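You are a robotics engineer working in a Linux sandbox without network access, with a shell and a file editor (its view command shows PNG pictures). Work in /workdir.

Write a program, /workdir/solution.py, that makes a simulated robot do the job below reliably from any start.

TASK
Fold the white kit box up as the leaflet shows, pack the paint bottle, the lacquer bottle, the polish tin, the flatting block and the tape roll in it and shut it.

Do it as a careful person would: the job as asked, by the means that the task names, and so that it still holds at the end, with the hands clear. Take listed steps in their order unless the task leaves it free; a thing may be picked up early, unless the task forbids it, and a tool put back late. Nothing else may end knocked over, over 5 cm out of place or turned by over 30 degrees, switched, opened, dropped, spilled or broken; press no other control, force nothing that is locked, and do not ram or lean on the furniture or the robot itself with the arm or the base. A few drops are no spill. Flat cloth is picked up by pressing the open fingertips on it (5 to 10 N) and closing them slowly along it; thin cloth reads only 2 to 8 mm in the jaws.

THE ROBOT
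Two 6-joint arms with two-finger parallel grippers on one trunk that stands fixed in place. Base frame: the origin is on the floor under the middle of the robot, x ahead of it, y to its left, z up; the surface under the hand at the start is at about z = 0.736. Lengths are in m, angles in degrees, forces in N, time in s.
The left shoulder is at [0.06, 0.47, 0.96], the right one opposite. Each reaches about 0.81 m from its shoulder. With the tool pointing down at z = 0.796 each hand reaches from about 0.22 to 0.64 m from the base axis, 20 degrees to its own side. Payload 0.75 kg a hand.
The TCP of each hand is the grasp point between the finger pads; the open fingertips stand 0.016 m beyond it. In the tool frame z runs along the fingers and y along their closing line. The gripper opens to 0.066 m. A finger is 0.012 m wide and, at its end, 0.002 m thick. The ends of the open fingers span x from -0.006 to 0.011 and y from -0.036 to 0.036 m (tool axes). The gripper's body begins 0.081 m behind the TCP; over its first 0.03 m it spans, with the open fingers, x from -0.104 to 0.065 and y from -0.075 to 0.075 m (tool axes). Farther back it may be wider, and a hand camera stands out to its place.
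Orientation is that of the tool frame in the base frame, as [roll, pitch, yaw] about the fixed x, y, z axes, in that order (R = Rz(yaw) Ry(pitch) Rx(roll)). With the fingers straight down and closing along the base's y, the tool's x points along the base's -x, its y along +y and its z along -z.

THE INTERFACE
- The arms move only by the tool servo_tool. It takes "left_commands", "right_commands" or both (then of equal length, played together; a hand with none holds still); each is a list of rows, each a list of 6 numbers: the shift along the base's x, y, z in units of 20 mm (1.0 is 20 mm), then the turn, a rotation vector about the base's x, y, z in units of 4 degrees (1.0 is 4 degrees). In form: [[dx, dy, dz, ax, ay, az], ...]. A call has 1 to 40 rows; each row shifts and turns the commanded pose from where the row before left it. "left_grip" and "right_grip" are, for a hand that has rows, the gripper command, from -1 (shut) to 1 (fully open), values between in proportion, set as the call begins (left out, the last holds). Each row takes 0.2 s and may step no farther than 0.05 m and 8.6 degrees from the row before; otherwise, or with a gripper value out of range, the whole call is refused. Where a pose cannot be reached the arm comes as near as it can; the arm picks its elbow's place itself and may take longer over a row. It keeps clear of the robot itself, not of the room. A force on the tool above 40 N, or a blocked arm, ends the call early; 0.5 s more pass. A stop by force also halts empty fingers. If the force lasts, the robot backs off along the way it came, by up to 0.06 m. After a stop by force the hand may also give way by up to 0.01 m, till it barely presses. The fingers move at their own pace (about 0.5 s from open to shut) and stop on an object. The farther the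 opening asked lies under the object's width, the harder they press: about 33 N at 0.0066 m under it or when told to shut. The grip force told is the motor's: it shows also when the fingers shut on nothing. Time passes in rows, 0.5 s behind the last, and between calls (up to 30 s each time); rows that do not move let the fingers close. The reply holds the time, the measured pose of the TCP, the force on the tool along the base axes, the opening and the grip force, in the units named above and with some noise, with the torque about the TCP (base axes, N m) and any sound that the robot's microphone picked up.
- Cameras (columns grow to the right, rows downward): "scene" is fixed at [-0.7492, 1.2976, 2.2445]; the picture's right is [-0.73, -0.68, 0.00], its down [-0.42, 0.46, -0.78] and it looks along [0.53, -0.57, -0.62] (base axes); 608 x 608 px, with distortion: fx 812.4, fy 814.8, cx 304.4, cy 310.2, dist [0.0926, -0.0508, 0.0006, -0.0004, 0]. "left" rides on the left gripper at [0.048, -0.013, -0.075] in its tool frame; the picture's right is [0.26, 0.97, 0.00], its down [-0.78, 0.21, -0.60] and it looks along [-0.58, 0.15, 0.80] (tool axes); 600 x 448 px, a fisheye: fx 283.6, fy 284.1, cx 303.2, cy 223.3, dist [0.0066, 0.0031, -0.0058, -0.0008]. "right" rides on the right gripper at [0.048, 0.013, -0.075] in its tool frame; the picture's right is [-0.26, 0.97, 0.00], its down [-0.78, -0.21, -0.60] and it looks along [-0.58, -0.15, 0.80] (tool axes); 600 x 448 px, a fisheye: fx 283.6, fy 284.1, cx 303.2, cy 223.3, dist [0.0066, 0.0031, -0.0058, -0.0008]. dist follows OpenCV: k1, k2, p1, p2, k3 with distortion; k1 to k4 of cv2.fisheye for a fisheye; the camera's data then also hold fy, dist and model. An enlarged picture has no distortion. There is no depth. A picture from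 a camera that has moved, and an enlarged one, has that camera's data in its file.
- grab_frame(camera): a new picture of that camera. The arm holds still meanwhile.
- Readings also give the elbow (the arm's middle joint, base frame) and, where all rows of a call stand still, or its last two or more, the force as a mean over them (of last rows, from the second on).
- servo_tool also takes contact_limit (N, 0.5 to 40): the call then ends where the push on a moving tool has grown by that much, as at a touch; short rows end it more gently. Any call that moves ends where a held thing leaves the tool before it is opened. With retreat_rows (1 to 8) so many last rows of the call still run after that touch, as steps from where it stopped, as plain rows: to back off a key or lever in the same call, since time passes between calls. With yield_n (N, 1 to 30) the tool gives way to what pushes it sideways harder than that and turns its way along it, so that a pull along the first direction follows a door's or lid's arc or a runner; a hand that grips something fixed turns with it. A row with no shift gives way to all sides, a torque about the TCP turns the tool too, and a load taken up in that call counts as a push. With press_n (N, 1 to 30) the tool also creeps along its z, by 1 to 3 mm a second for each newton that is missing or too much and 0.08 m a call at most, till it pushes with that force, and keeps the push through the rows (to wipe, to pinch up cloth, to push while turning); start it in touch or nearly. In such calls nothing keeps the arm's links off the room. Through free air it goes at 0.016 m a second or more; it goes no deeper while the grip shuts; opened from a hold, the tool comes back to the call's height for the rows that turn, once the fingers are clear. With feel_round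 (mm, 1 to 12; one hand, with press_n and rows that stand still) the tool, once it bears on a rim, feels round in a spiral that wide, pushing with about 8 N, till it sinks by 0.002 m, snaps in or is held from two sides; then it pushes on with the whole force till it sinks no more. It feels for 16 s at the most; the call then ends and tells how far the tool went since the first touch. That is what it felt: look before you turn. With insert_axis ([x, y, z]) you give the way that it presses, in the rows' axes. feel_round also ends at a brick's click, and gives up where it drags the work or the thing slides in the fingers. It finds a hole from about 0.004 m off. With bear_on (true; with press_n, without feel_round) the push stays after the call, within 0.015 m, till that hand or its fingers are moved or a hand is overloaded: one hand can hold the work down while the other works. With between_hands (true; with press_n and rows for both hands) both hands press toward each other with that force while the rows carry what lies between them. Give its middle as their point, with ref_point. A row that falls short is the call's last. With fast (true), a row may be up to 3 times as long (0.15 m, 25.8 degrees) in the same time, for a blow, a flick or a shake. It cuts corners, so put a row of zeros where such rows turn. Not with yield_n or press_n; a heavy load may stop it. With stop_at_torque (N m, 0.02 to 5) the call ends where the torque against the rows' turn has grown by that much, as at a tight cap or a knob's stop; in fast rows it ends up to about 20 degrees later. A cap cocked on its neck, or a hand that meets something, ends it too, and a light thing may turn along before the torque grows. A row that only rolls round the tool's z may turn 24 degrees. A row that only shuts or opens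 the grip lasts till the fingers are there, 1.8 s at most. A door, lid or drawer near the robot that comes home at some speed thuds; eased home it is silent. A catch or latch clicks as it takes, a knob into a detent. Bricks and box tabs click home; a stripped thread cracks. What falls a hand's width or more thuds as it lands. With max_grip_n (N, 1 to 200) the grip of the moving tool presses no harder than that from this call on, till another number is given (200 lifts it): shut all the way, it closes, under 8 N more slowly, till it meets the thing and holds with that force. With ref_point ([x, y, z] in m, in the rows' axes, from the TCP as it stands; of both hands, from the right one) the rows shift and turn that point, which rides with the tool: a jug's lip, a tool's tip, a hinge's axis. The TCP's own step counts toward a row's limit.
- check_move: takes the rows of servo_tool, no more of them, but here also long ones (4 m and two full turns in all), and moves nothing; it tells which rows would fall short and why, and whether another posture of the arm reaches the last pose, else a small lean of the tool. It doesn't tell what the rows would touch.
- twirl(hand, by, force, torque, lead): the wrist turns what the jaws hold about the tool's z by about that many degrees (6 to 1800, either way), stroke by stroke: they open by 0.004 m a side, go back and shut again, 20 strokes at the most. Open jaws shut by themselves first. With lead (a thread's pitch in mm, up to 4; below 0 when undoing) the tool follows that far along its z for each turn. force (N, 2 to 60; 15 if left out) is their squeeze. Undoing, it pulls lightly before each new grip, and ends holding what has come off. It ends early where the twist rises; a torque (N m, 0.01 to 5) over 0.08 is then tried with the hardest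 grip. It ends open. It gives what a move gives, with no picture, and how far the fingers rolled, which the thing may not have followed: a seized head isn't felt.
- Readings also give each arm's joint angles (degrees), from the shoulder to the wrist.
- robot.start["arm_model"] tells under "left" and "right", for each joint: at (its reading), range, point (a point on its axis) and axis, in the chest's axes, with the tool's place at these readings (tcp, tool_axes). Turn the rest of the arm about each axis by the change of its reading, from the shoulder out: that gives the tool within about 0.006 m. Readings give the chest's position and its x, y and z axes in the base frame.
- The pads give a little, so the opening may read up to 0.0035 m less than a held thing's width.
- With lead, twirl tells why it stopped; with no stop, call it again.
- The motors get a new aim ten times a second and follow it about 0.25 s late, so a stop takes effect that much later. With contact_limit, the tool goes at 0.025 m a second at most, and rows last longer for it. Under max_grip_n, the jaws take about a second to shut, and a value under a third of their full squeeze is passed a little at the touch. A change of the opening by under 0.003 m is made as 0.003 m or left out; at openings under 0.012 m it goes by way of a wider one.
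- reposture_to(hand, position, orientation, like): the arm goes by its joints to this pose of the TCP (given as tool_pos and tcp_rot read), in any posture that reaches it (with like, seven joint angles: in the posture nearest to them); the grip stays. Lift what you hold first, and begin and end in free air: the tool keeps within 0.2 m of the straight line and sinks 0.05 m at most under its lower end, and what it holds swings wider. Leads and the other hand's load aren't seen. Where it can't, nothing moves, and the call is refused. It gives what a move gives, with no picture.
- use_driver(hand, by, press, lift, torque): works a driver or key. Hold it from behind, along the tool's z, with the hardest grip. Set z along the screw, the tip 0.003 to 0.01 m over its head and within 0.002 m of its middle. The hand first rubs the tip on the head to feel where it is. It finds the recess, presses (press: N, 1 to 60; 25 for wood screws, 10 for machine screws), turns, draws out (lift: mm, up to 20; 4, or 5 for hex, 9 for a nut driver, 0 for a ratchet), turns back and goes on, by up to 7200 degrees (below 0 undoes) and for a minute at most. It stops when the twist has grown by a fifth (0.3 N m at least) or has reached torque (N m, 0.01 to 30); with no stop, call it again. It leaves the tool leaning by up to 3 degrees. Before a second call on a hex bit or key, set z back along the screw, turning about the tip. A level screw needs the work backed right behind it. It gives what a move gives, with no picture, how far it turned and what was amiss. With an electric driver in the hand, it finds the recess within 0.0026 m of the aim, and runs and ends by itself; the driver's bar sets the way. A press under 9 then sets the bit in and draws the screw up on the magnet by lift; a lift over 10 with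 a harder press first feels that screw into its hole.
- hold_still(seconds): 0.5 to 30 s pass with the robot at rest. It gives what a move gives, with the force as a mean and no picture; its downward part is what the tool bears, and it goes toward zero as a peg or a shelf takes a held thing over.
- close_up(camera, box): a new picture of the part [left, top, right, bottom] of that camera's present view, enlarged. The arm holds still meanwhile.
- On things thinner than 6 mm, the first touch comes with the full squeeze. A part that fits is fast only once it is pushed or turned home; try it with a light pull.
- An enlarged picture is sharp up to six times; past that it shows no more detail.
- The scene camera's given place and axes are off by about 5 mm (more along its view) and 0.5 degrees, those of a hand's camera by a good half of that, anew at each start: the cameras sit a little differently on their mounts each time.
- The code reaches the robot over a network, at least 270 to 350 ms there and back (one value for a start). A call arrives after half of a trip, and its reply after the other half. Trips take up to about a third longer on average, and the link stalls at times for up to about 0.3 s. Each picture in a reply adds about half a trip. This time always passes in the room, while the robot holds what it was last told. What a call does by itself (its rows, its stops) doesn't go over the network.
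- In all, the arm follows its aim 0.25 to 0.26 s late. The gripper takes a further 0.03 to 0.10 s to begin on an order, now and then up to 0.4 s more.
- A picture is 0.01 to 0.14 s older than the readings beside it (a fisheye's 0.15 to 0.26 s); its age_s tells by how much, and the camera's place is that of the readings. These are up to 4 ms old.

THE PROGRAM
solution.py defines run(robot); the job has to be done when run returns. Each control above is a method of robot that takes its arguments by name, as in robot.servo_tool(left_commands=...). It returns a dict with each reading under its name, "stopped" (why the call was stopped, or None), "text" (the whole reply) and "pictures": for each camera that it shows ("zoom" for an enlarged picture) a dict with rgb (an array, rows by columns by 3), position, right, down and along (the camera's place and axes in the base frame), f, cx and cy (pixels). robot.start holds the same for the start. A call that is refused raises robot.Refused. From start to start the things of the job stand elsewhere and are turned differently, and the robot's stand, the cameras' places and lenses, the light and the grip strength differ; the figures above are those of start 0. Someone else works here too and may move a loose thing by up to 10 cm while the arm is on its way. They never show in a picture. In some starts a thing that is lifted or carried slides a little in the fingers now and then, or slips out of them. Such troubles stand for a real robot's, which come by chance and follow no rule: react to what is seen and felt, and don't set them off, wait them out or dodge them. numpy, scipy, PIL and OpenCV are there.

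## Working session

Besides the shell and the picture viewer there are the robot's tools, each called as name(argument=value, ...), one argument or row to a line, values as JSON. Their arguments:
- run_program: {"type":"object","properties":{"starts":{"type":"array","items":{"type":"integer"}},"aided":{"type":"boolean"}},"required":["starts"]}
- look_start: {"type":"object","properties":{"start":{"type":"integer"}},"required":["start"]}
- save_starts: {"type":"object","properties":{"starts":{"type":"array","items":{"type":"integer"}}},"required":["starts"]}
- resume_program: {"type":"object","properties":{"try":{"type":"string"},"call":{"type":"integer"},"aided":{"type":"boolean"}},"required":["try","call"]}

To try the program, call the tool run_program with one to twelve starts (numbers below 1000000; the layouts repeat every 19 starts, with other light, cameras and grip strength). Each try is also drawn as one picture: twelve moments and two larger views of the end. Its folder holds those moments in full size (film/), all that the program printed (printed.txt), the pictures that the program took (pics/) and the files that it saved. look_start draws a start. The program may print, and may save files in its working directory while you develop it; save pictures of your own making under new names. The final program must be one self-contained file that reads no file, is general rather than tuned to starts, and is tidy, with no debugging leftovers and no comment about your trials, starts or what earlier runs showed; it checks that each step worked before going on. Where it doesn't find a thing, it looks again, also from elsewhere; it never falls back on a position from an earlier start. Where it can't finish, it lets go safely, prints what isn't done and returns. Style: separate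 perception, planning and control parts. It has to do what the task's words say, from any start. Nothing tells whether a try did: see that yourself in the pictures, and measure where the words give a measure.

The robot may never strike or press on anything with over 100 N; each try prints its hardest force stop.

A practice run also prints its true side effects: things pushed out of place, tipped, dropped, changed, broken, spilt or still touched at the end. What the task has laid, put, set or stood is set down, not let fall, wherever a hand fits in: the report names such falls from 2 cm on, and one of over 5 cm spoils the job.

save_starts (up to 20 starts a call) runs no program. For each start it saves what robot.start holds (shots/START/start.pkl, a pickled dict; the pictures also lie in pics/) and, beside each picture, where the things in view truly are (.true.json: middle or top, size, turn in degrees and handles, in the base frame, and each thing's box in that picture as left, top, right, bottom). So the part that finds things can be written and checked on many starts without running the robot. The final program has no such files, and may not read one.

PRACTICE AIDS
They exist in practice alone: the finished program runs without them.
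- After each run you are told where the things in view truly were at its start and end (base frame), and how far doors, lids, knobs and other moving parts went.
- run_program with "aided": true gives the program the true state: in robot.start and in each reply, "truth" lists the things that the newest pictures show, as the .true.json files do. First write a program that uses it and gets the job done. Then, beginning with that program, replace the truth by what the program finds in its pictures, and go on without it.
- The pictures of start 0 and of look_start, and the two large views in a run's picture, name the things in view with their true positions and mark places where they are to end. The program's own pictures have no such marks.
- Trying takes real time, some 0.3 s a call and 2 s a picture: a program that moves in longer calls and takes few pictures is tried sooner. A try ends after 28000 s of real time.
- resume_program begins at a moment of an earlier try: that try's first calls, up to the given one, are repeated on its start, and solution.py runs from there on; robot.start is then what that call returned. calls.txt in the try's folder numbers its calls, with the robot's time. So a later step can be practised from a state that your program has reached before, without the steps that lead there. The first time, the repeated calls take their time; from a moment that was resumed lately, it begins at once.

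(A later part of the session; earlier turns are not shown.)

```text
truly, at the start (base frame, m): white kit box middle [0.523, -0.022, 0.747], turned 9.0 degrees; paint bottle middle [0.422, -0.35, 0.756], turned -122.0 degrees; white kit box inside top [0.522, -0.021, 0.748], turned 9.0 degrees; lacquer bottle middle [0.568, -0.415, 0.756], turned 169.0 degrees; polish tin middle [0.625, -0.28, 0.755], turned -45.0 degrees; flatting block middle [0.531, 0.389, 0.755], turned 123.0 degrees; tape roll middle [0.643, 0.414, 0.754], turned 48.0 degrees; white kit box left lid wing middle [0.378, 0.181, 0.747], turned to 0.0 degrees (shut 90.0, open 0.0); white kit box left back ear middle [0.385, 0.07, 0.747], turned to 0.0 degrees (shut 90.0, open 0.0); white kit box left front ear middle [0.419, -0.152, 0.747], turned to -0.0 degrees (shut 90.0, open 0.0); white kit box lid middle [0.489, 0.195, 0.747], turned to -0.0 degrees (shut 90.0, open 0.0); white kit box back wall middle [0.506, 0.089, 0.747], turned to -0.0 degrees (shut 90.0, open 0.0); white kit box left side middle [0.402, -0.041, 0.747], turned to 0.0 degrees (shut 90.0, open 0.0); white kit box lid flap middle [0.474, 0.296, 0.747], turned to 0.0 degrees (shut 90.0, open 0.0); white kit box front wall middle [0.54, -0.133, 0.747], turned to -0.0 degrees (shut 90.0, open 0.0); white kit box wall top middle [0.544, -0.162, 0.747], turned to -0.0 degrees (shut 90.0, open 0.0)
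truly, at the end (base frame, m): white kit box middle [0.433, -0.046, 0.747], turned 1.0 degrees; white kit box wall top middle [0.435, -0.129, 0.798], turned to 88.3 degrees (shut 90.0, open 0.0); white kit box front wall middle [0.435, -0.133, 0.773], turned to 89.4 degrees (shut 90.0, open 0.0); white kit box inner wall middle [0.434, -0.125, 0.773], turned to 90.9 degrees (shut 90.0, open 0.0); white kit box lid flap middle [0.434, -0.121, 0.778], turned to 87.5 degrees (shut 90.0, open 0.0); white kit box left side middle [0.336, -0.047, 0.773], turned to 89.2 degrees (shut 90.0, open 0.0); white kit box lid middle [0.433, -0.039, 0.798], turned to 92.2 degrees (shut 90.0, open 0.0); white kit box back wall middle [0.432, 0.042, 0.773], turned to 87.5 degrees (shut 90.0, open 0.0); white kit box right side middle [0.53, -0.044, 0.773], turned to 89.2 degrees (shut 90.0, open 0.0)
truly, parts that move: white kit box left lid wing turns from 90 (shut) to 0 (open) degrees: 0 at the start, -0.7 to 159.8 on the way, 94.8 at the end; white kit box left back ear turns from 90 (shut) to 0 (open) degrees: 0 at the start, -9.3 to 147.5 on the way, 89.5 at the end; white kit box left front ear turns from 90 (shut) to 0 (open) degrees: -0 at the start, -22.1 to 152.5 on the way, 89.6 at the end; white kit box lid turns from 90 (shut) to 0 (open) degrees: -0 at the start, -2.2 to 92.2 on the way, 92.2 at the end; white kit box back wall turns from 90 (shut) to 0 (open) degrees: -0 at the start, -0.2 to 90.5 on the way, 87.5 at the end; white kit box left side turns from 90 (shut) to 0 (open) degrees: 0 at the start, -0.4 to 144 on the way, 89.2 at the end; white kit box lid flap turns from 90 (shut) to 0 (open) degrees: 0 at the start, 0 to 93.5 on the way, 87.5 at the end;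 white kit box front wall turns from 90 (shut) to 0 (open) degrees: -0 at the start, -0 to 92.8 on the way, 89.4 at the end
lock the front wall: the inner wall isn't in the fingers

start 54: the program ran to its end; ended at 1151 s after 505 calls; force stops 0; side effects: none; picture: runs/092_start54/film.png
truly, at the start (base frame, m): white kit box middle [0.423, 0.019, 0.736], turned 4.0 degrees; paint bottle middle [0.312, -0.272, 0.745], turned 46.0 degrees; white kit box inside top [0.423, 0.02, 0.737], turned 4.0 degrees; lacquer bottle middle [0.528, -0.396, 0.745], turned 74.0 degrees; polish tin middle [0.487, -0.278, 0.744], turned -38.0 degrees; flatting block middle [0.464, 0.486, 0.744], turned 148.0 degrees; tape roll middle [0.636, 0.351, 0.743], turned 39.0 degrees; white kit box back wall middle [0.416, 0.131, 0.736], turned to -0.0 degrees (shut 90.0, open 0.0); white kit box lid middle [0.409, 0.237, 0.736], turned to -0.0 degrees (shut 90.0, open 0.0); white kit box left lid wing middle [0.297, 0.233, 0.736], turned to 0.0 degrees (shut 90.0, open 0.0); white kit box left back ear middle [0.294, 0.122, 0.736], turned to 0.0 degrees (shut 90.0, open 0.0); white kit box right lid wing middle [0.52, 0.248, 0.736], turned to 0.0 degrees (shut 90.0, open 0.0); white kit box lid flap middle [0.402, 0.34, 0.736], turned to 0.0 degrees (shut 90.0, open 0.0); white kit box right back ear middle [0.538, 0.138, 0.736], turned to 0.0 degrees (shut 90.0, open 0.0); white kit box left side middle [0.301, 0.01, 0.736], turned to 0.0 degrees (shut 90.0, open 0.0); white kit box inner wall middle [0.434, -0.151, 0.736], turned to -0.0 degrees (shut 90.0, open 0.0)
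truly, at the end (base frame, m): white kit box middle [0.394, -0.064, 0.736], turned 0.0 degrees; white kit box wall top middle [0.394, -0.147, 0.788], turned to 78.4 degrees (shut 90.0, open 0.0); white kit box front wall middle [0.394, -0.151, 0.762], turned to 89.6 degrees (shut 90.0, open 0.0); white kit box inner wall middle [0.394, -0.144, 0.763], turned to 100.6 degrees (shut 90.0, open 0.0); white kit box lid flap middle [0.394, -0.139, 0.766], turned to 87.2 degrees (shut 90.0, open 0.0); white kit box lid middle [0.394, -0.057, 0.787], turned to 92.5 degrees (shut 90.0, open 0.0); white kit box left side middle [0.297, -0.063, 0.762], turned to 89.3 degrees (shut 90.0, open 0.0); white kit box right side middle [0.491, -0.064, 0.762], turned to 89.3 degrees (shut 90.0, open 0.0); white kit box back wall middle [0.395, 0.024, 0.762], turned to 87.6 degrees (shut 90.0, open 0.0)
truly, parts that move: white kit box back wall turns from 90 (shut) to 0 (open) degrees: -0 at the start, -0.4 to 90.5 on the way, 87.6 at the end; white kit box lid turns from 90 (shut) to 0 (open) degrees: -0 at the start, -2.4 to 92.5 on the way, 92.5 at the end; white kit box left lid wing turns from 90 (shut) to 0 (open) degrees: 0 at the start, 0 to 159.9 on the way, 94.8 at the end; white kit box left back ear turns from 90 (shut) to 0 (open) degrees: 0 at the start, -9.6 to 148 on the way, 89.6 at the end; white kit box right lid wing turns from 90 (shut) to 0 (open) degrees: 0 at the start, 0 to 158.2 on the way, 93.7 at the end; white kit box lid flap turns from 90 (shut) to 0 (open) degrees: 0 at the start, 0 to 94.5 on the way, 87.2 at the end; white kit box right back ear turns from 90 (shut) to 0 (open) degrees: 0 at the start, -0.9 to 149.4 on the way, 89.6 at the end; white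 kit box left side turns from 90 (shut) to 0 (open) degrees: 0 at the start, 0 to 144.1 on the way, 89.3 at the end

start 55: the program ran to its end; ended at 1168 s after 534 calls; force stops 0; side effects: none; picture: runs/092_start55/film.png
truly, at the start (base frame, m): white kit box middle [0.498, 0.034, 0.733], turned -13.0 degrees; paint bottle middle [0.375, -0.407, 0.743], turned -32.0 degrees; white kit box inside top [0.499, 0.035, 0.735], turned -13.0 degrees; lacquer bottle middle [0.334, -0.188, 0.743], turned 47.0 degrees; polish tin middle [0.493, -0.354, 0.742], turned 72.0 degrees; flatting block middle [0.476, 0.457, 0.742], turned -39.0 degrees; tape roll middle [0.652, 0.43, 0.741], turned -56.0 degrees; white kit box left back ear middle [0.405, 0.17, 0.733], turned to 0.0 degrees (shut 90.0, open 0.0); white kit box left lid wing middle [0.44, 0.276, 0.733], turned to 0.0 degrees (shut 90.0, open 0.0); white kit box left side middle [0.379, 0.061, 0.733], turned to 0.0 degrees (shut 90.0, open 0.0); white kit box back wall middle [0.524, 0.143, 0.733], turned to -0.0 degrees (shut 90.0, open 0.0); white kit box lid middle [0.548, 0.247, 0.733], turned to 0.0 degrees (shut 90.0, open 0.0); white kit box left front ear middle [0.354, -0.048, 0.733], turned to -0.0 degrees (shut 90.0, open 0.0); white kit box inner wall middle [0.46, -0.132, 0.733], turned to -0.0 degrees (shut 90.0, open 0.0); white kit box wall top middle [0.466, -0.104, 0.733], turned to -0.0 degrees (shut 90.0, open 0.0); white kit box lid flap middle [0.572, 0.347, 0.733], turned to 0.0 degrees (shut 90.0, open 0.0)
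truly, at the end (base frame, m): white kit box middle [0.4, -0.057, 0.733], turned -1.0 degrees; white kit box wall top middle [0.398, -0.141, 0.785], turned to 77.0 degrees (shut 90.0, open 0.0); white kit box front wall middle [0.398, -0.144, 0.759], turned to 89.6 degrees (shut 90.0, open 0.0); white kit box inner wall middle [0.398, -0.137, 0.761], turned to 102.0 degrees (shut 90.0, open 0.0); white kit box lid flap middle [0.398, -0.132, 0.764], turned to 87.5 degrees (shut 90.0, open 0.0); white kit box lid middle [0.4, -0.05, 0.785], turned to 92.1 degrees (shut 90.0, open 0.0); white kit box left lid wing middle [0.309, -0.051, 0.765], turned to 91.9 degrees (shut 90.0, open 0.0); white kit box left side middle [0.303, -0.055, 0.759], turned to 89.2 degrees (shut 90.0, open 0.0); white kit box back wall middle [0.402, 0.03, 0.759], turned to 87.5 degrees (shut 90.0, open 0.0); white kit box right side middle [0.497, -0.06, 0.759], turned to 89.2 degrees (shut 90.0, open 0.0)
truly, parts that move: white kit box left back ear turns from 90 (shut) to 0 (open) degrees: 0 at the start, -7.6 to 145.8 on the way, 89.5 at the end; white kit box left lid wing turns from 90 (shut) to 0 (open) degrees: 0 at the start, 0 to 155.3 on the way, 91.9 at the end; white kit box left side turns from 90 (shut) to 0 (open) degrees: 0 at the start, 0 to 143.1 on the way, 89.2 at the end; white kit box back wall turns from 90 (shut) to 0 (open) degrees: -0 at the start, -0.3 to 90.5 on the way, 87.5 at the end; white kit box lid turns from 90 (shut) to 0 (open) degrees: 0 at the start, 0 to 92.1 on the way, 92.1 at the end; white kit box left front ear turns from 90 (shut) to 0 (open) degrees: -0 at the start, -19.5 to 150.1 on the way, 89.6 at the end; white kit box inner wall turns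 from 90 (shut) to 0 (open) degrees: -0 at the start, -0 to 121.8 on the way, 102 at the end; white kit box wall top turns from 90 (shut) to 0 (open) degrees: -0 at the start, -0 to 80.5 on the way, 77 at the end
lock the front wall: the inner wall doesn't fold down

start 56: the program ran to its end; ended at 1198 s after 568 calls; force stops 0; side effects: none; picture: runs/092_start56/film.png
truly, at the start (base frame, m): white kit box middle [0.487, -0.022, 0.746], turned 21.0 degrees; paint bottle middle [0.402, -0.261, 0.756], turned -90.0 degrees; white kit box inside top [0.486, -0.02, 0.748], turned 21.0 degrees; lacquer bottle middle [0.456, -0.373, 0.756], turned -58.0 degrees; polish tin middle [0.633, -0.448, 0.755], turned -75.0 degrees; flatting block middle [0.566, 0.533, 0.755], turned 91.0 degrees; tape roll middle [0.472, 0.458, 0.754], turned -64.0 degrees; white kit box left lid wing middle [0.303, 0.147, 0.746], turned to 0.0 degrees (shut 90.0, open 0.0); white kit box left back ear middle [0.333, 0.039, 0.746], turned to 0.0 degrees (shut 90.0, open 0.0); white kit box lid middle [0.409, 0.183, 0.746], turned to -0.0 degrees (shut 90.0, open 0.0); white kit box back wall middle [0.447, 0.083, 0.746], turned to -0.0 degrees (shut 90.0, open 0.0); white kit box left side middle [0.373, -0.065, 0.746], turned to 0.0 degrees (shut 90.0, open 0.0); white kit box lid flap middle [0.372, 0.279, 0.746], turned to 0.0 degrees (shut 90.0, open 0.0); white kit box left front ear middle [0.413, -0.17, 0.746], turned to -0.0 degrees (shut 90.0, open 0.0); white kit box right lid wing middle [0.512, 0.226, 0.746], turned to 0.0 degrees (shut 90.0, open 0.0); white kit box right back ear middle [0.561, 0.126, 0.746], turned to 0.0 degrees (shut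 90.0, open 0.0)
truly, at the end (base frame, m): white kit box middle [0.408, -0.046, 0.746], turned 1.0 degrees; white kit box wall top middle [0.409, -0.129, 0.798], turned to 88.2 degrees (shut 90.0, open 0.0); white kit box front wall middle [0.41, -0.132, 0.772], turned to 89.4 degrees (shut 90.0, open 0.0); white kit box inner wall middle [0.409, -0.125, 0.773], turned to 91.0 degrees (shut 90.0, open 0.0); white kit box lid flap middle [0.409, -0.121, 0.775], turned to 86.8 degrees (shut 90.0, open 0.0); white kit box lid middle [0.408, -0.039, 0.797], turned to 92.9 degrees (shut 90.0, open 0.0); white kit box left side middle [0.311, -0.047, 0.772], turned to 89.3 degrees (shut 90.0, open 0.0); white kit box back wall middle [0.406, 0.042, 0.772], turned to 87.6 degrees (shut 90.0, open 0.0); white kit box right side middle [0.505, -0.044, 0.772], turned to 89.3 degrees (shut 90.0, open 0.0)
truly, parts that move: white kit box left lid wing turns from 90 (shut) to 0 (open) degrees: 0 at the start, -0.6 to 160 on the way, 94.8 at the end; white kit box left back ear turns from 90 (shut) to 0 (open) degrees: 0 at the start, -9.5 to 148.4 on the way, 89.5 at the end; white kit box lid turns from 90 (shut) to 0 (open) degrees: -0 at the start, -2.1 to 92.9 on the way, 92.9 at the end; white kit box back wall turns from 90 (shut) to 0 (open) degrees: -0 at the start, -0.3 to 90.5 on the way, 87.6 at the end; white kit box left side turns from 90 (shut) to 0 (open) degrees: 0 at the start, -0.3 to 144.1 on the way, 89.3 at the end; white kit box lid flap turns from 90 (shut) to 0 (open) degrees: 0 at the start, 0 to 96.6 on the way, 86.8 at the end; white kit box left front ear turns from 90 (shut) to 0 (open) degrees: -0 at the start, -22.3 to 151.4 on the way,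 89.6 at the end; white kit box right lid wing turns from 90 (shut) to 0 (open) degrees: 0 at the start, 0 to 162.5 on the way, 96.3 at the end
lay the blank out: the blank doesn't slide

start 57: the program ran to its end; ended at 1100 s after 489 calls; force stops 0; side effects: none; picture: runs/092_start57/film.png
truly, at the start (base frame, m): white kit box middle [0.404, -0.024, 0.737], turned -7.0 degrees; paint bottle middle [0.253, -0.343, 0.746], turned 104.0 degrees; white kit box inside top [0.404, -0.022, 0.738], turned -7.0 degrees; lacquer bottle middle [0.412, -0.33, 0.746], turned -64.0 degrees; polish tin middle [0.555, -0.292, 0.745], turned 45.0 degrees; flatting block middle [0.302, 0.375, 0.745], turned -122.0 degrees; tape roll middle [0.514, 0.416, 0.744], turned -108.0 degrees; white kit box left back ear middle [0.297, 0.102, 0.737], turned to 0.0 degrees (shut 90.0, open 0.0); white kit box left lid wing middle [0.321, 0.211, 0.737], turned to 0.0 degrees (shut 90.0, open 0.0); white kit box back wall middle [0.418, 0.088, 0.737], turned to -0.0 degrees (shut 90.0, open 0.0); white kit box lid middle [0.431, 0.194, 0.737], turned to 0.0 degrees (shut 90.0, open 0.0); white kit box left side middle [0.283, -0.009, 0.737], turned to 0.0 degrees (shut 90.0, open 0.0); white kit box left front ear middle [0.269, -0.12, 0.737], turned to -0.0 degrees (shut 90.0, open 0.0); white kit box wall top middle [0.387, -0.164, 0.737], turned to -0.0 degrees (shut 90.0, open 0.0); white kit box front wall middle [0.39, -0.135, 0.737], turned to -0.0 degrees (shut 90.0, open 0.0); white kit box inner wall middle [0.383, -0.192, 0.737], turned to -0.0 degrees (shut 90.0, open 0.0)
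truly, at the end (base frame, m): white kit box middle [0.406, -0.05, 0.737], turned 1.0 degrees; white kit box wall top middle [0.406, -0.134, 0.789], turned to 78.5 degrees (shut 90.0, open 0.0); white kit box front wall middle [0.407, -0.137, 0.763], turned to 89.6 degrees (shut 90.0, open 0.0); white kit box inner wall middle [0.406, -0.13, 0.764], turned to 100.6 degrees (shut 90.0, open 0.0); white kit box lid flap middle [0.406, -0.126, 0.768], turned to 87.6 degrees (shut 90.0, open 0.0); white kit box lid middle [0.406, -0.043, 0.789], turned to 92.0 degrees (shut 90.0, open 0.0); white kit box left lid wing middle [0.315, -0.048, 0.769], turned to 94.6 degrees (shut 90.0, open 0.0); white kit box left side middle [0.309, -0.051, 0.763], turned to 89.2 degrees (shut 90.0, open 0.0); white kit box back wall middle [0.405, 0.037, 0.763], turned to 87.5 degrees (shut 90.0, open 0.0); white kit box left back ear middle [0.336, 0.032, 0.763], turned to 89.5 degrees (shut 90.0, open 0.0); white kit box right side middle [0.502, -0.049, 0.763], turned to 89.2 degrees (shut 90.0, open 0.0); leaflet middle [0.756, 0.15, 0.868], turned -80.0 degrees
truly, parts that move: white kit box left back ear turns from 90 (shut) to 0 (open) degrees: 0 at the start, -0.6 to 148.7 on the way, 89.5 at the end; white kit box left lid wing turns from 90 (shut) to 0 (open) degrees: 0 at the start, 0 to 159.6 on the way, 94.6 at the end; white kit box back wall turns from 90 (shut) to 0 (open) degrees: -0 at the start, -0.2 to 90.5 on the way, 87.5 at the end; white kit box lid turns from 90 (shut) to 0 (open) degrees: 0 at the start, 0 to 92 on the way, 92 at the end; white kit box left side turns from 90 (shut) to 0 (open) degrees: 0 at the start, 0 to 141.5 on the way, 89.2 at the end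; white kit box left front ear turns from 90 (shut) to 0 (open) degrees: -0 at the start, -14.4 to 148.4 on the way, 89.6 at the end; white kit box wall top turns from 90 (shut) to 0 (open) degrees: -0 at the start, -0 to 81.9 on the way, 78.5 at the end; white kit box front wall turns from 90 (shut) to 0 (open) degrees: -0 at the start, -0 to 91.7 on the way, 89.6 at the end

start 58: the program ran to its end; ended at 1128 s after 495 calls; force stops 0; side effects: none; picture: runs/092_start58/film.png
truly, at the start (base frame, m): white kit box middle [0.43, -0.096, 0.734], turned 14.0 degrees; paint bottle middle [0.547, -0.428, 0.744], turned 160.0 degrees; white kit box inside top [0.43, -0.094, 0.736], turned 14.0 degrees; lacquer bottle middle [0.48, -0.358, 0.744], turned 2.0 degrees; polish tin middle [0.674, -0.298, 0.743], turned 50.0 degrees; flatting block middle [0.308, 0.336, 0.743], turned 126.0 degrees; tape roll middle [0.427, 0.452, 0.742], turned 109.0 degrees; white kit box front wall middle [0.457, -0.205, 0.734], turned to -0.0 degrees (shut 90.0, open 0.0); white kit box left front ear middle [0.338, -0.234, 0.734], turned to -0.0 degrees (shut 90.0, open 0.0); white kit box wall top middle [0.463, -0.233, 0.734], turned to -0.0 degrees (shut 90.0, open 0.0); white kit box lid middle [0.378, 0.117, 0.734], turned to 0.0 degrees (shut 90.0, open 0.0); white kit box back wall middle [0.403, 0.013, 0.734], turned to -0.0 degrees (shut 90.0, open 0.0); white kit box inner wall middle [0.47, -0.261, 0.734], turned to -0.0 degrees (shut 90.0, open 0.0); white kit box left lid wing middle [0.269, 0.094, 0.734], turned to 0.0 degrees (shut 90.0, open 0.0); white kit box left back ear middle [0.285, -0.016, 0.734], turned to 0.0 degrees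 (shut 90.0, open 0.0); white kit box left side middle [0.311, -0.125, 0.734], turned to 0.0 degrees (shut 90.0, open 0.0)
truly, at the end (base frame, m): white kit box middle [0.405, -0.06, 0.734], turned 0.0 degrees; white kit box wall top middle [0.405, -0.143, 0.786], turned to 78.1 degrees (shut 90.0, open 0.0); white kit box front wall middle [0.405, -0.146, 0.76], turned to 89.6 degrees (shut 90.0, open 0.0); white kit box inner wall middle [0.405, -0.139, 0.761], turned to 100.9 degrees (shut 90.0, open 0.0); white kit box lid flap middle [0.405, -0.135, 0.764], turned to 87.3 degrees (shut 90.0, open 0.0); white kit box lid middle [0.405, -0.053, 0.785], turned to 92.4 degrees (shut 90.0, open 0.0); white kit box left lid wing middle [0.315, -0.055, 0.765], turned to 95.0 degrees (shut 90.0, open 0.0); white kit box left side middle [0.308, -0.059, 0.76], turned to 89.2 degrees (shut 90.0, open 0.0); white kit box back wall middle [0.406, 0.028, 0.76], turned to 87.5 degrees (shut 90.0, open 0.0); white kit box right side middle [0.502, -0.06, 0.76], turned to 89.2 degrees (shut 90.0, open 0.0)
truly, parts that move: white kit box front wall turns from 90 (shut) to 0 (open) degrees: -0 at the start, -0 to 91.6 on the way, 89.6 at the end; white kit box left front ear turns from 90 (shut) to 0 (open) degrees: -0 at the start, -21 to 150.3 on the way, 89.6 at the end; white kit box wall top turns from 90 (shut) to 0 (open) degrees: -0 at the start, -0 to 81.5 on the way, 78.1 at the end; white kit box lid turns from 90 (shut) to 0 (open) degrees: 0 at the start, -2.4 to 92.4 on the way, 92.4 at the end; white kit box back wall turns from 90 (shut) to 0 (open) degrees: -0 at the start, -0 to 90.5 on the way, 87.5 at the end; white kit box inner wall turns from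 90 (shut) to 0 (open) degrees: -0 at the start, -0 to 119.7 on the way, 100.9 at the end; white kit box left lid wing turns from 90 (shut) to 0 (open) degrees: 0 at the start, 0 to 160.2 on the way, 95 at the end; white kit box left back ear turns from 90 (shut) to 0 (open) degrees: 0 at the start, -8.6 to 146.7 on the way, 89.6 at the end

start 59: the program ran to its end; ended at 1120 s after 532 calls; force stops 0; side effects: none; picture: runs/092_start59/film.png
truly, at the start (base frame, m): white kit box middle [0.386, -0.033, 0.741], turned -21.0 degrees; paint bottle middle [0.328, -0.468, 0.751], turned 158.0 degrees; white kit box inside top [0.387, -0.032, 0.743], turned -21.0 degrees; lacquer bottle middle [0.255, -0.353, 0.751], turned 73.0 degrees; polish tin middle [0.405, -0.339, 0.75], turned -3.0 degrees; flatting block middle [0.379, 0.376, 0.75], turned -61.0 degrees; tape roll middle [0.379, 0.499, 0.749], turned -119.0 degrees; white kit box back wall middle [0.426, 0.072, 0.741], turned to -0.0 degrees (shut 90.0, open 0.0); white kit box lid middle [0.463, 0.172, 0.741], turned to 0.0 degrees (shut 90.0, open 0.0); white kit box left lid wing middle [0.36, 0.214, 0.741], turned to 0.0 degrees (shut 90.0, open 0.0); white kit box left back ear middle [0.311, 0.114, 0.741], turned to 0.0 degrees (shut 90.0, open 0.0); white kit box wall top middle [0.337, -0.166, 0.741], turned to -0.0 degrees (shut 90.0, open 0.0); white kit box front wall middle [0.347, -0.139, 0.741], turned to -0.0 degrees (shut 90.0, open 0.0); white kit box inner wall middle [0.327, -0.192, 0.741], turned to -0.0 degrees (shut 90.0, open 0.0); white kit box right front ear middle [0.461, -0.182, 0.741], turned to -0.0 degrees (shut 90.0, open 0.0); white kit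 box lid flap middle [0.499, 0.268, 0.741], turned to 0.0 degrees (shut 90.0, open 0.0)
truly, at the end (base frame, m): white kit box middle [0.402, -0.046, 0.741], turned -1.0 degrees; paint bottle middle [0.328, -0.468, 0.751], turned 158.0 degrees; white kit box inside top [0.402, -0.044, 0.743], turned -1.0 degrees; lacquer bottle middle [0.255, -0.353, 0.751], turned 73.0 degrees; polish tin middle [0.443, -0.075, 0.753], turned 87.0 degrees; flatting block middle [0.379, 0.376, 0.75], turned -61.0 degrees; tape roll middle [0.379, 0.499, 0.749], turned -119.0 degrees; white kit box lid flap middle [0.405, 0.249, 0.834], turned to 52.7 degrees (shut 90.0, open 0.0); white kit box left lid wing middle [0.314, 0.163, 0.807], turned to 96.1 degrees (shut 90.0, open 0.0); white kit box lid middle [0.404, 0.165, 0.787], turned to -1.6 degrees (shut 90.0, open 0.0); white kit box wall top middle [0.401, -0.129, 0.793], turned to 81.0 degrees (shut 90.0, open 0.0); white kit box right lid wing middle [0.492, 0.161, 0.807], turned to 99.5 degrees (shut 90.0, open 0.0); white kit box left front ear middle [0.333, -0.128, 0.768], turned to 89.6 degrees (shut 90.0, open 0.0); white kit box front wall middle [0.401, -0.133, 0.767], turned to 89.5 degrees (shut 90.0, open 0.0); white kit box inner wall middle [0.401, -0.125, 0.768], turned to 98.1 degrees (shut 90.0, open 0.0); white kit box right front ear middle [0.469, -0.13, 0.768], turned to 89.6 degrees (shut 90.0, open 0.0)
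truly, parts that move: white kit box back wall turns from 90 (shut) to 0 (open) degrees: -0 at the start, -0.3 to 68.5 on the way, 21.1 at the end; white kit box lid turns from 90 (shut) to 0 (open) degrees: 0 at the start, -1.7 to 0.3 on the way, -1.6 at the end; white kit box left lid wing turns from 90 (shut) to 0 (open) degrees: 0 at the start, 0 to 161.3 on the way, 96.1 at the end; white kit box left back ear turns from 90 (shut) to 0 (open) degrees: 0 at the start, -8.7 to 148.6 on the way, 88.6 at the end; white kit box wall top turns from 90 (shut) to 0 (open) degrees: -0 at the start, -0 to 83.7 on the way, 81 at the end; white kit box front wall turns from 90 (shut) to 0 (open) degrees: -0 at the start, -0 to 92.1 on the way, 89.5 at the end; white kit box inner wall turns from 90 (shut) to 0 (open) degrees: -0 at the start, -0 to 110.4 on the way, 98.1 at the end; white kit box right front ear turns from 90 (shut) to 0 (open) degrees: -0 at the start, -19.6 to 151.6 on the way, 89.6 at the end
pack the lacquer bottle: the lacquer bottle isn't found within reach
pack the lacquer bottle: the lacquer bottle isn't found within reach
pack the lacquer bottle: the lacquer bottle isn't found within reach
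pack the lacquer bottle: the lacquer bottle isn't found within reach
FAILED 16 pack the lacquer bottle

start 60: the program ran to its end; ended at 1217 s after 548 calls; force stops 0; side effects: none; picture: runs/092_start60/film.png
truly, at the start (base frame, m): white kit box middle [0.446, 0.1, 0.736], turned -4.0 degrees; paint bottle middle [0.381, -0.228, 0.745], turned 158.0 degrees; white kit box inside top [0.446, 0.102, 0.737], turned -4.0 degrees; lacquer bottle middle [0.485, -0.271, 0.745], turned 11.0 degrees; polish tin middle [0.605, -0.165, 0.744], turned -48.0 degrees; flatting block middle [0.305, 0.55, 0.744], turned -27.0 degrees; tape roll middle [0.417, 0.528, 0.743], turned -5.0 degrees; white kit box left back ear middle [0.331, 0.219, 0.736], turned to 0.0 degrees (shut 90.0, open 0.0); white kit box back wall middle [0.453, 0.212, 0.736], turned to -0.0 degrees (shut 90.0, open 0.0); white kit box left lid wing middle [0.348, 0.329, 0.736], turned to 0.0 degrees (shut 90.0, open 0.0); white kit box lid middle [0.459, 0.319, 0.736], turned to 0.0 degrees (shut 90.0, open 0.0); white kit box left side middle [0.324, 0.108, 0.736], turned to 0.0 degrees (shut 90.0, open 0.0); white kit box left front ear middle [0.317, -0.005, 0.736], turned to -0.0 degrees (shut 90.0, open 0.0); white kit box right back ear middle [0.574, 0.204, 0.736], turned to 0.0 degrees (shut 90.0, open 0.0); white kit box lid flap middle [0.466, 0.421, 0.736], turned to 0.0 degrees (shut 90.0, open 0.0); white kit box right lid wing middle [0.571, 0.315, 0.736], turned to 0.0 degrees (shut 90.0, open 0.0)
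truly, at the end (base frame, m): white kit box middle [0.41, -0.058, 0.736], turned 0.0 degrees; white kit box wall top middle [0.41, -0.141, 0.787], turned to 77.4 degrees (shut 90.0, open 0.0); white kit box front wall middle [0.41, -0.145, 0.761], turned to 89.6 degrees (shut 90.0, open 0.0); white kit box inner wall middle [0.41, -0.138, 0.763], turned to 101.6 degrees (shut 90.0, open 0.0); white kit box lid flap middle [0.41, -0.134, 0.766], turned to 90.3 degrees (shut 90.0, open 0.0); white kit box lid middle [0.41, -0.053, 0.787], turned to 89.9 degrees (shut 90.0, open 0.0); white kit box left side middle [0.313, -0.059, 0.761], turned to 89.2 degrees (shut 90.0, open 0.0); white kit box back wall middle [0.409, 0.029, 0.761], turned to 90.0 degrees (shut 90.0, open 0.0); white kit box right side middle [0.506, -0.057, 0.761], turned to 89.2 degrees (shut 90.0, open 0.0); leaflet middle [0.746, 0.305, 0.867], turned -98.0 degrees
truly, parts that move: white kit box left back ear turns from 90 (shut) to 0 (open) degrees: 0 at the start, -6.9 to 149.7 on the way, 89.6 at the end; white kit box back wall turns from 90 (shut) to 0 (open) degrees: -0 at the start, -0.5 to 90.6 on the way, 90 at the end; white kit box left lid wing turns from 90 (shut) to 0 (open) degrees: 0 at the start, 0 to 161.2 on the way, 95.9 at the end; white kit box lid turns from 90 (shut) to 0 (open) degrees: 0 at the start, -2.3 to 89.9 on the way, 89.9 at the end; white kit box left side turns from 90 (shut) to 0 (open) degrees: 0 at the start, 0 to 142.7 on the way, 89.2 at the end; white kit box left front ear turns from 90 (shut) to 0 (open) degrees: -0 at the start, -18.5 to 151.1 on the way, 89.6 at the end; white kit box right back ear turns from 90 (shut) to 0 (open) degrees: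 0 at the start, -0.7 to 149.4 on the way, 89.6 at the end; white kit box lid flap turns from 90 (shut) to 0 (open) degrees: 0 at the start, 0 to 94.8 on the way, 90.3 at the end

start 61: the program ran to its end; ended at 1123 s after 494 calls; force stops 0; side effects: none; picture: runs/092_start61/film.png
truly, at the start (base frame, m): white kit box middle [0.369, -0.116, 0.74], turned 11.0 degrees; paint bottle middle [0.317, -0.388, 0.749], turned -111.0 degrees; white kit box inside top [0.368, -0.114, 0.741], turned 11.0 degrees; lacquer bottle middle [0.304, -0.492, 0.749], turned 40.0 degrees; polish tin middle [0.509, -0.397, 0.748], turned -84.0 degrees; flatting block middle [0.405, 0.342, 0.748], turned -79.0 degrees; tape roll middle [0.384, 0.449, 0.747], turned -152.0 degrees; white kit box lid middle [0.328, 0.1, 0.74], turned to 0.0 degrees (shut 90.0, open 0.0); white kit box inner wall middle [0.401, -0.282, 0.74], turned to -0.0 degrees (shut 90.0, open 0.0); white kit box back wall middle [0.348, -0.005, 0.74], turned to -0.0 degrees (shut 90.0, open 0.0); white kit box wall top middle [0.395, -0.254, 0.74], turned to -0.0 degrees (shut 90.0, open 0.0); white kit box front wall middle [0.39, -0.226, 0.74], turned to -0.0 degrees (shut 90.0, open 0.0); white kit box right lid wing middle [0.437, 0.124, 0.74], turned to 0.0 degrees (shut 90.0, open 0.0); white kit box left lid wing middle [0.217, 0.082, 0.74], turned to 0.0 degrees (shut 90.0, open 0.0); white kit box right back ear middle [0.468, 0.017, 0.74], turned to 0.0 degrees (shut 90.0, open 0.0); white kit box lid flap middle [0.309, 0.201, 0.74], turned to 0.0 degrees (shut 90.0, open 0.0)
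truly, at the end (base frame, m): white kit box wall top middle [0.398, -0.143, 0.792], turned to 79.5 degrees (shut 90.0, open 0.0); white kit box front wall middle [0.398, -0.146, 0.766], turned to 89.5 degrees (shut 90.0, open 0.0); white kit box inner wall middle [0.398, -0.139, 0.767], turned to 99.5 degrees (shut 90.0, open 0.0); white kit box lid flap middle [0.398, -0.135, 0.771], turned to 87.5 degrees (shut 90.0, open 0.0); white kit box lid middle [0.399, -0.052, 0.791], turned to 92.2 degrees (shut 90.0, open 0.0); white kit box right side middle [0.496, -0.06, 0.766], turned to 89.2 degrees (shut 90.0, open 0.0); white kit box back wall middle [0.4, 0.028, 0.766], turned to 87.5 degrees (shut 90.0, open 0.0); leaflet middle [0.731, -0.123, 0.871], turned -103.0 degrees
truly, parts that move: white kit box lid turns from 90 (shut) to 0 (open) degrees: 0 at the start, -2.1 to 92.2 on the way, 92.2 at the end; white kit box inner wall turns from 90 (shut) to 0 (open) degrees: -0 at the start, -0 to 122.2 on the way, 99.5 at the end; white kit box back wall turns from 90 (shut) to 0 (open) degrees: -0 at the start, -0.2 to 90.5 on the way, 87.5 at the end; white kit box wall top turns from 90 (shut) to 0 (open) degrees: -0 at the start, -0 to 82.9 on the way, 79.5 at the end; white kit box front wall turns from 90 (shut) to 0 (open) degrees: -0 at the start, -0 to 91.4 on the way, 89.5 at the end; white kit box right lid wing turns from 90 (shut) to 0 (open) degrees: 0 at the start, 0 to 163.6 on the way, 96.8 at the end; white kit box left lid wing turns from 90 (shut) to 0 (open) degrees: 0 at the start, 0 to 156 on the way, 92.4 at the end; white kit box right back ear turns from 90 (shut) to 0 (open) degrees: 0 at the start, -0.9 to 146.9 on the way, 89.6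 at the end
```

```bash
cd /workdir && python3 dev/sum.py 092 | cut -c1-200
```

```text
092_start50 t= 1170 pries {'11': 4, '12': 2, '13': 2, '3': 2, '4': 2, '9': 2} | s+=81 s-=83 fe+=89 fe-=90 be+=89 be-=88 | w+=96 w-=97 flap=52 back=20 | back=87 lid=92 flap=87 | pinch 1 press 2
092_start51 t= 1224 pries {'11': 2, '12': 2, '13': 2, '3': 2, '4': 2, '9': 2} | s+=82 s-=81 fe+=89 fe-=90 be+=90 be-=88 | w+=96 w-=96 flap=52 back=21 | back=86 lid=92 flap=87 | pinch 3 press 4
  [2] lay the blank out: the blank doesn't slide
  [15] ITEM polish tin 435 BAD
092_start52 t= 1210 pries {'11': 2, '12': 2, '13': 2, '3': 2, '4': 2, '9': 2} | s+=81 s-=82 fe+=90 fe-=90 be+=90 be-=89 | w+=97 w-=95 flap=53 back=20 | back=87 lid=92 flap=87 | pinch 1 press 4
092_start53 t= 1139 pries {'11': 2, '12': 2, '13': 2, '3': 2, '4': 2, '9': 2} | s+=82 s-=81 fe+=90 fe-=91 be+=88 be-=88 | w+=97 w-=95 flap=52 back=21 | back=87 lid=92 flap=88 | pinch 4 press 2
  [9] lock the front wall: the inner wall isn't in the fingers
092_start54 t= 1151 pries {'11': 2, '12': 2, '13': 2, '3': 2, '4': 2, '9': 2} | s+=81 s-=83 fe+=90 fe-=90 be+=89 be-=89 | w+=94 w-=95 flap=52 back=21 | back=87 lid=92 flap=87 | pinch 1 press 4
092_start55 t= 1168 pries {'11': 2, '12': 2, '13': 2, '3': 2, '4': 2, '9': 2} | s+=82 s-=82 fe+=90 fe-=90 be+=90 be-=87 | w+=94 w-=92 flap=51 back=20 | back=87 lid=92 flap=88 | pinch 15 press 4
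  [9] lock the front wall: the inner wall doesn't fold down
092_start56 t= 1198 pries {'11': 2, '12': 2, '13': 2, '3': 2, '4': 2, '9': 2} | s+=82 s-=83 fe+=90 fe-=91 be+=88 be-=89 | w+=97 w-=95 flap=52 back=21 | back=87 lid=93 flap=87 | pinch 11 press 2
  [2] lay the blank out: the blank doesn't slide
092_start57 t= 1100 pries {'11': 2, '12': 2, '13': 2, '3': 2, '4': 2, '9': 2} | s+=80 s-=81 fe+=90 fe-=89 be+=91 be-=89 | w+=95 w-=95 flap=47 back=18 | back=87 lid=92 flap=88 | pinch 1 press 4
092_start58 t= 1128 pries {'11': 2, '12': 2, '13': 2, '3': 2, '4': 2, '9': 2} | s+=82 s-=82 fe+=90 fe-=90 be+=90 be-=88 | w+=98 w-=95 flap=53 back=21 | back=87 lid=92 flap=88 | pinch 1 press 4
092_start59 t= 1120 pries {'11': 4, '12': 2, '13': 2, '3': 4, '4': 2, '9': 2} | s+=81 s-=83 fe+=91 fe-=89 be+=89 be-=89 | w+=100 w-=96 flap=53 back=20 | back=20 lid=-2 flap=53 | pinch 1 press 4
  [16] ITEM lacquer bottle 422 BAD
  [16] ITEM lacquer bottle 427 BAD
  [16] ITEM lacquer bottle 432 BAD
  [16] ITEM lacquer bottle 437 BAD
  [16] ITEM lacquer bottle 442 BAD
  [16] pack the lacquer bottle: the lacquer bottle isn't found within reach
  [16] ITEM lacquer bottle 451 BAD
  [16] ITEM lacquer bottle 456 BAD
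  [16] ITEM lacquer bottle 461 BAD
  [16] ITEM lacquer bottle 466 BAD
  [16] ITEM lacquer bottle 471 BAD
  [16] pack the lacquer bottle: the lacquer bottle isn't found within reach
  [16] ITEM lacquer bottle 480 BAD
  [16] ITEM lacquer bottle 485 BAD
092_start60 t= 1216 pries {'11': 4, '12': 2, '13': 2, '3': 2, '4': 2, '9': 2} | s+=81 s-=82 fe+=89 fe-=90 be+=89 be-=90 | w+=98 w-=96 flap=52 back=21 | back=91 lid=90 flap=90 | pinch 1 press 4
092_start61 t= 1123 pries {'11': 2, '12': 2, '13': 2, '3': 2, '4': 2, '9': 2} | s+=81 s-=82 fe+=89 fe-=90 be+=88 be-=88 | w+=98 w-=93 flap=47 back=21 | back=87 lid=92 flap=88 | pinch 1 press 10
```

```bash
cd /workdir && ls && wc -l src/* && cat dev/mk.sh
```

```text
__pycache__
dev
exp
old
pics
runs
shots
solution.py
src
start0
  169 src/a_base.py
  137 src/b1_box.py
  194 src/b2_see.py
  135 src/b3_items.py
   68 src/b4_scene.py
  314 src/c1_fold.py
  190 src/c2_pack.py
  211 src/d_control.py
  482 src/e_job.py
 1900 total
#!/bin/bash
# mk.sh            -> final solution.py ;  mk.sh FIRST LAST [RUN_to_resume] -> dev build with logging (prints the call to resume from)
cd /workdir; cat src/[a-y]*.py > dev/core.py; cp dev/core.py solution.py
if [ -n "$1" ]; then (echo; echo "FIRST, LAST, RESUME = $1, $2, '$3'"; cat dev/footer.py $4) >> solution.py; fi
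[ -n "$3" ] && python3 -c "
import pickle,glob
for r in sorted(glob.glob('/workdir/runs/$3_*')): print(r[14:],'call',[x['n'] for x in pickle.load(open(r+'/states.pkl','rb')) if x['k']==$1])"
python3 -m py_compile solution.py
```

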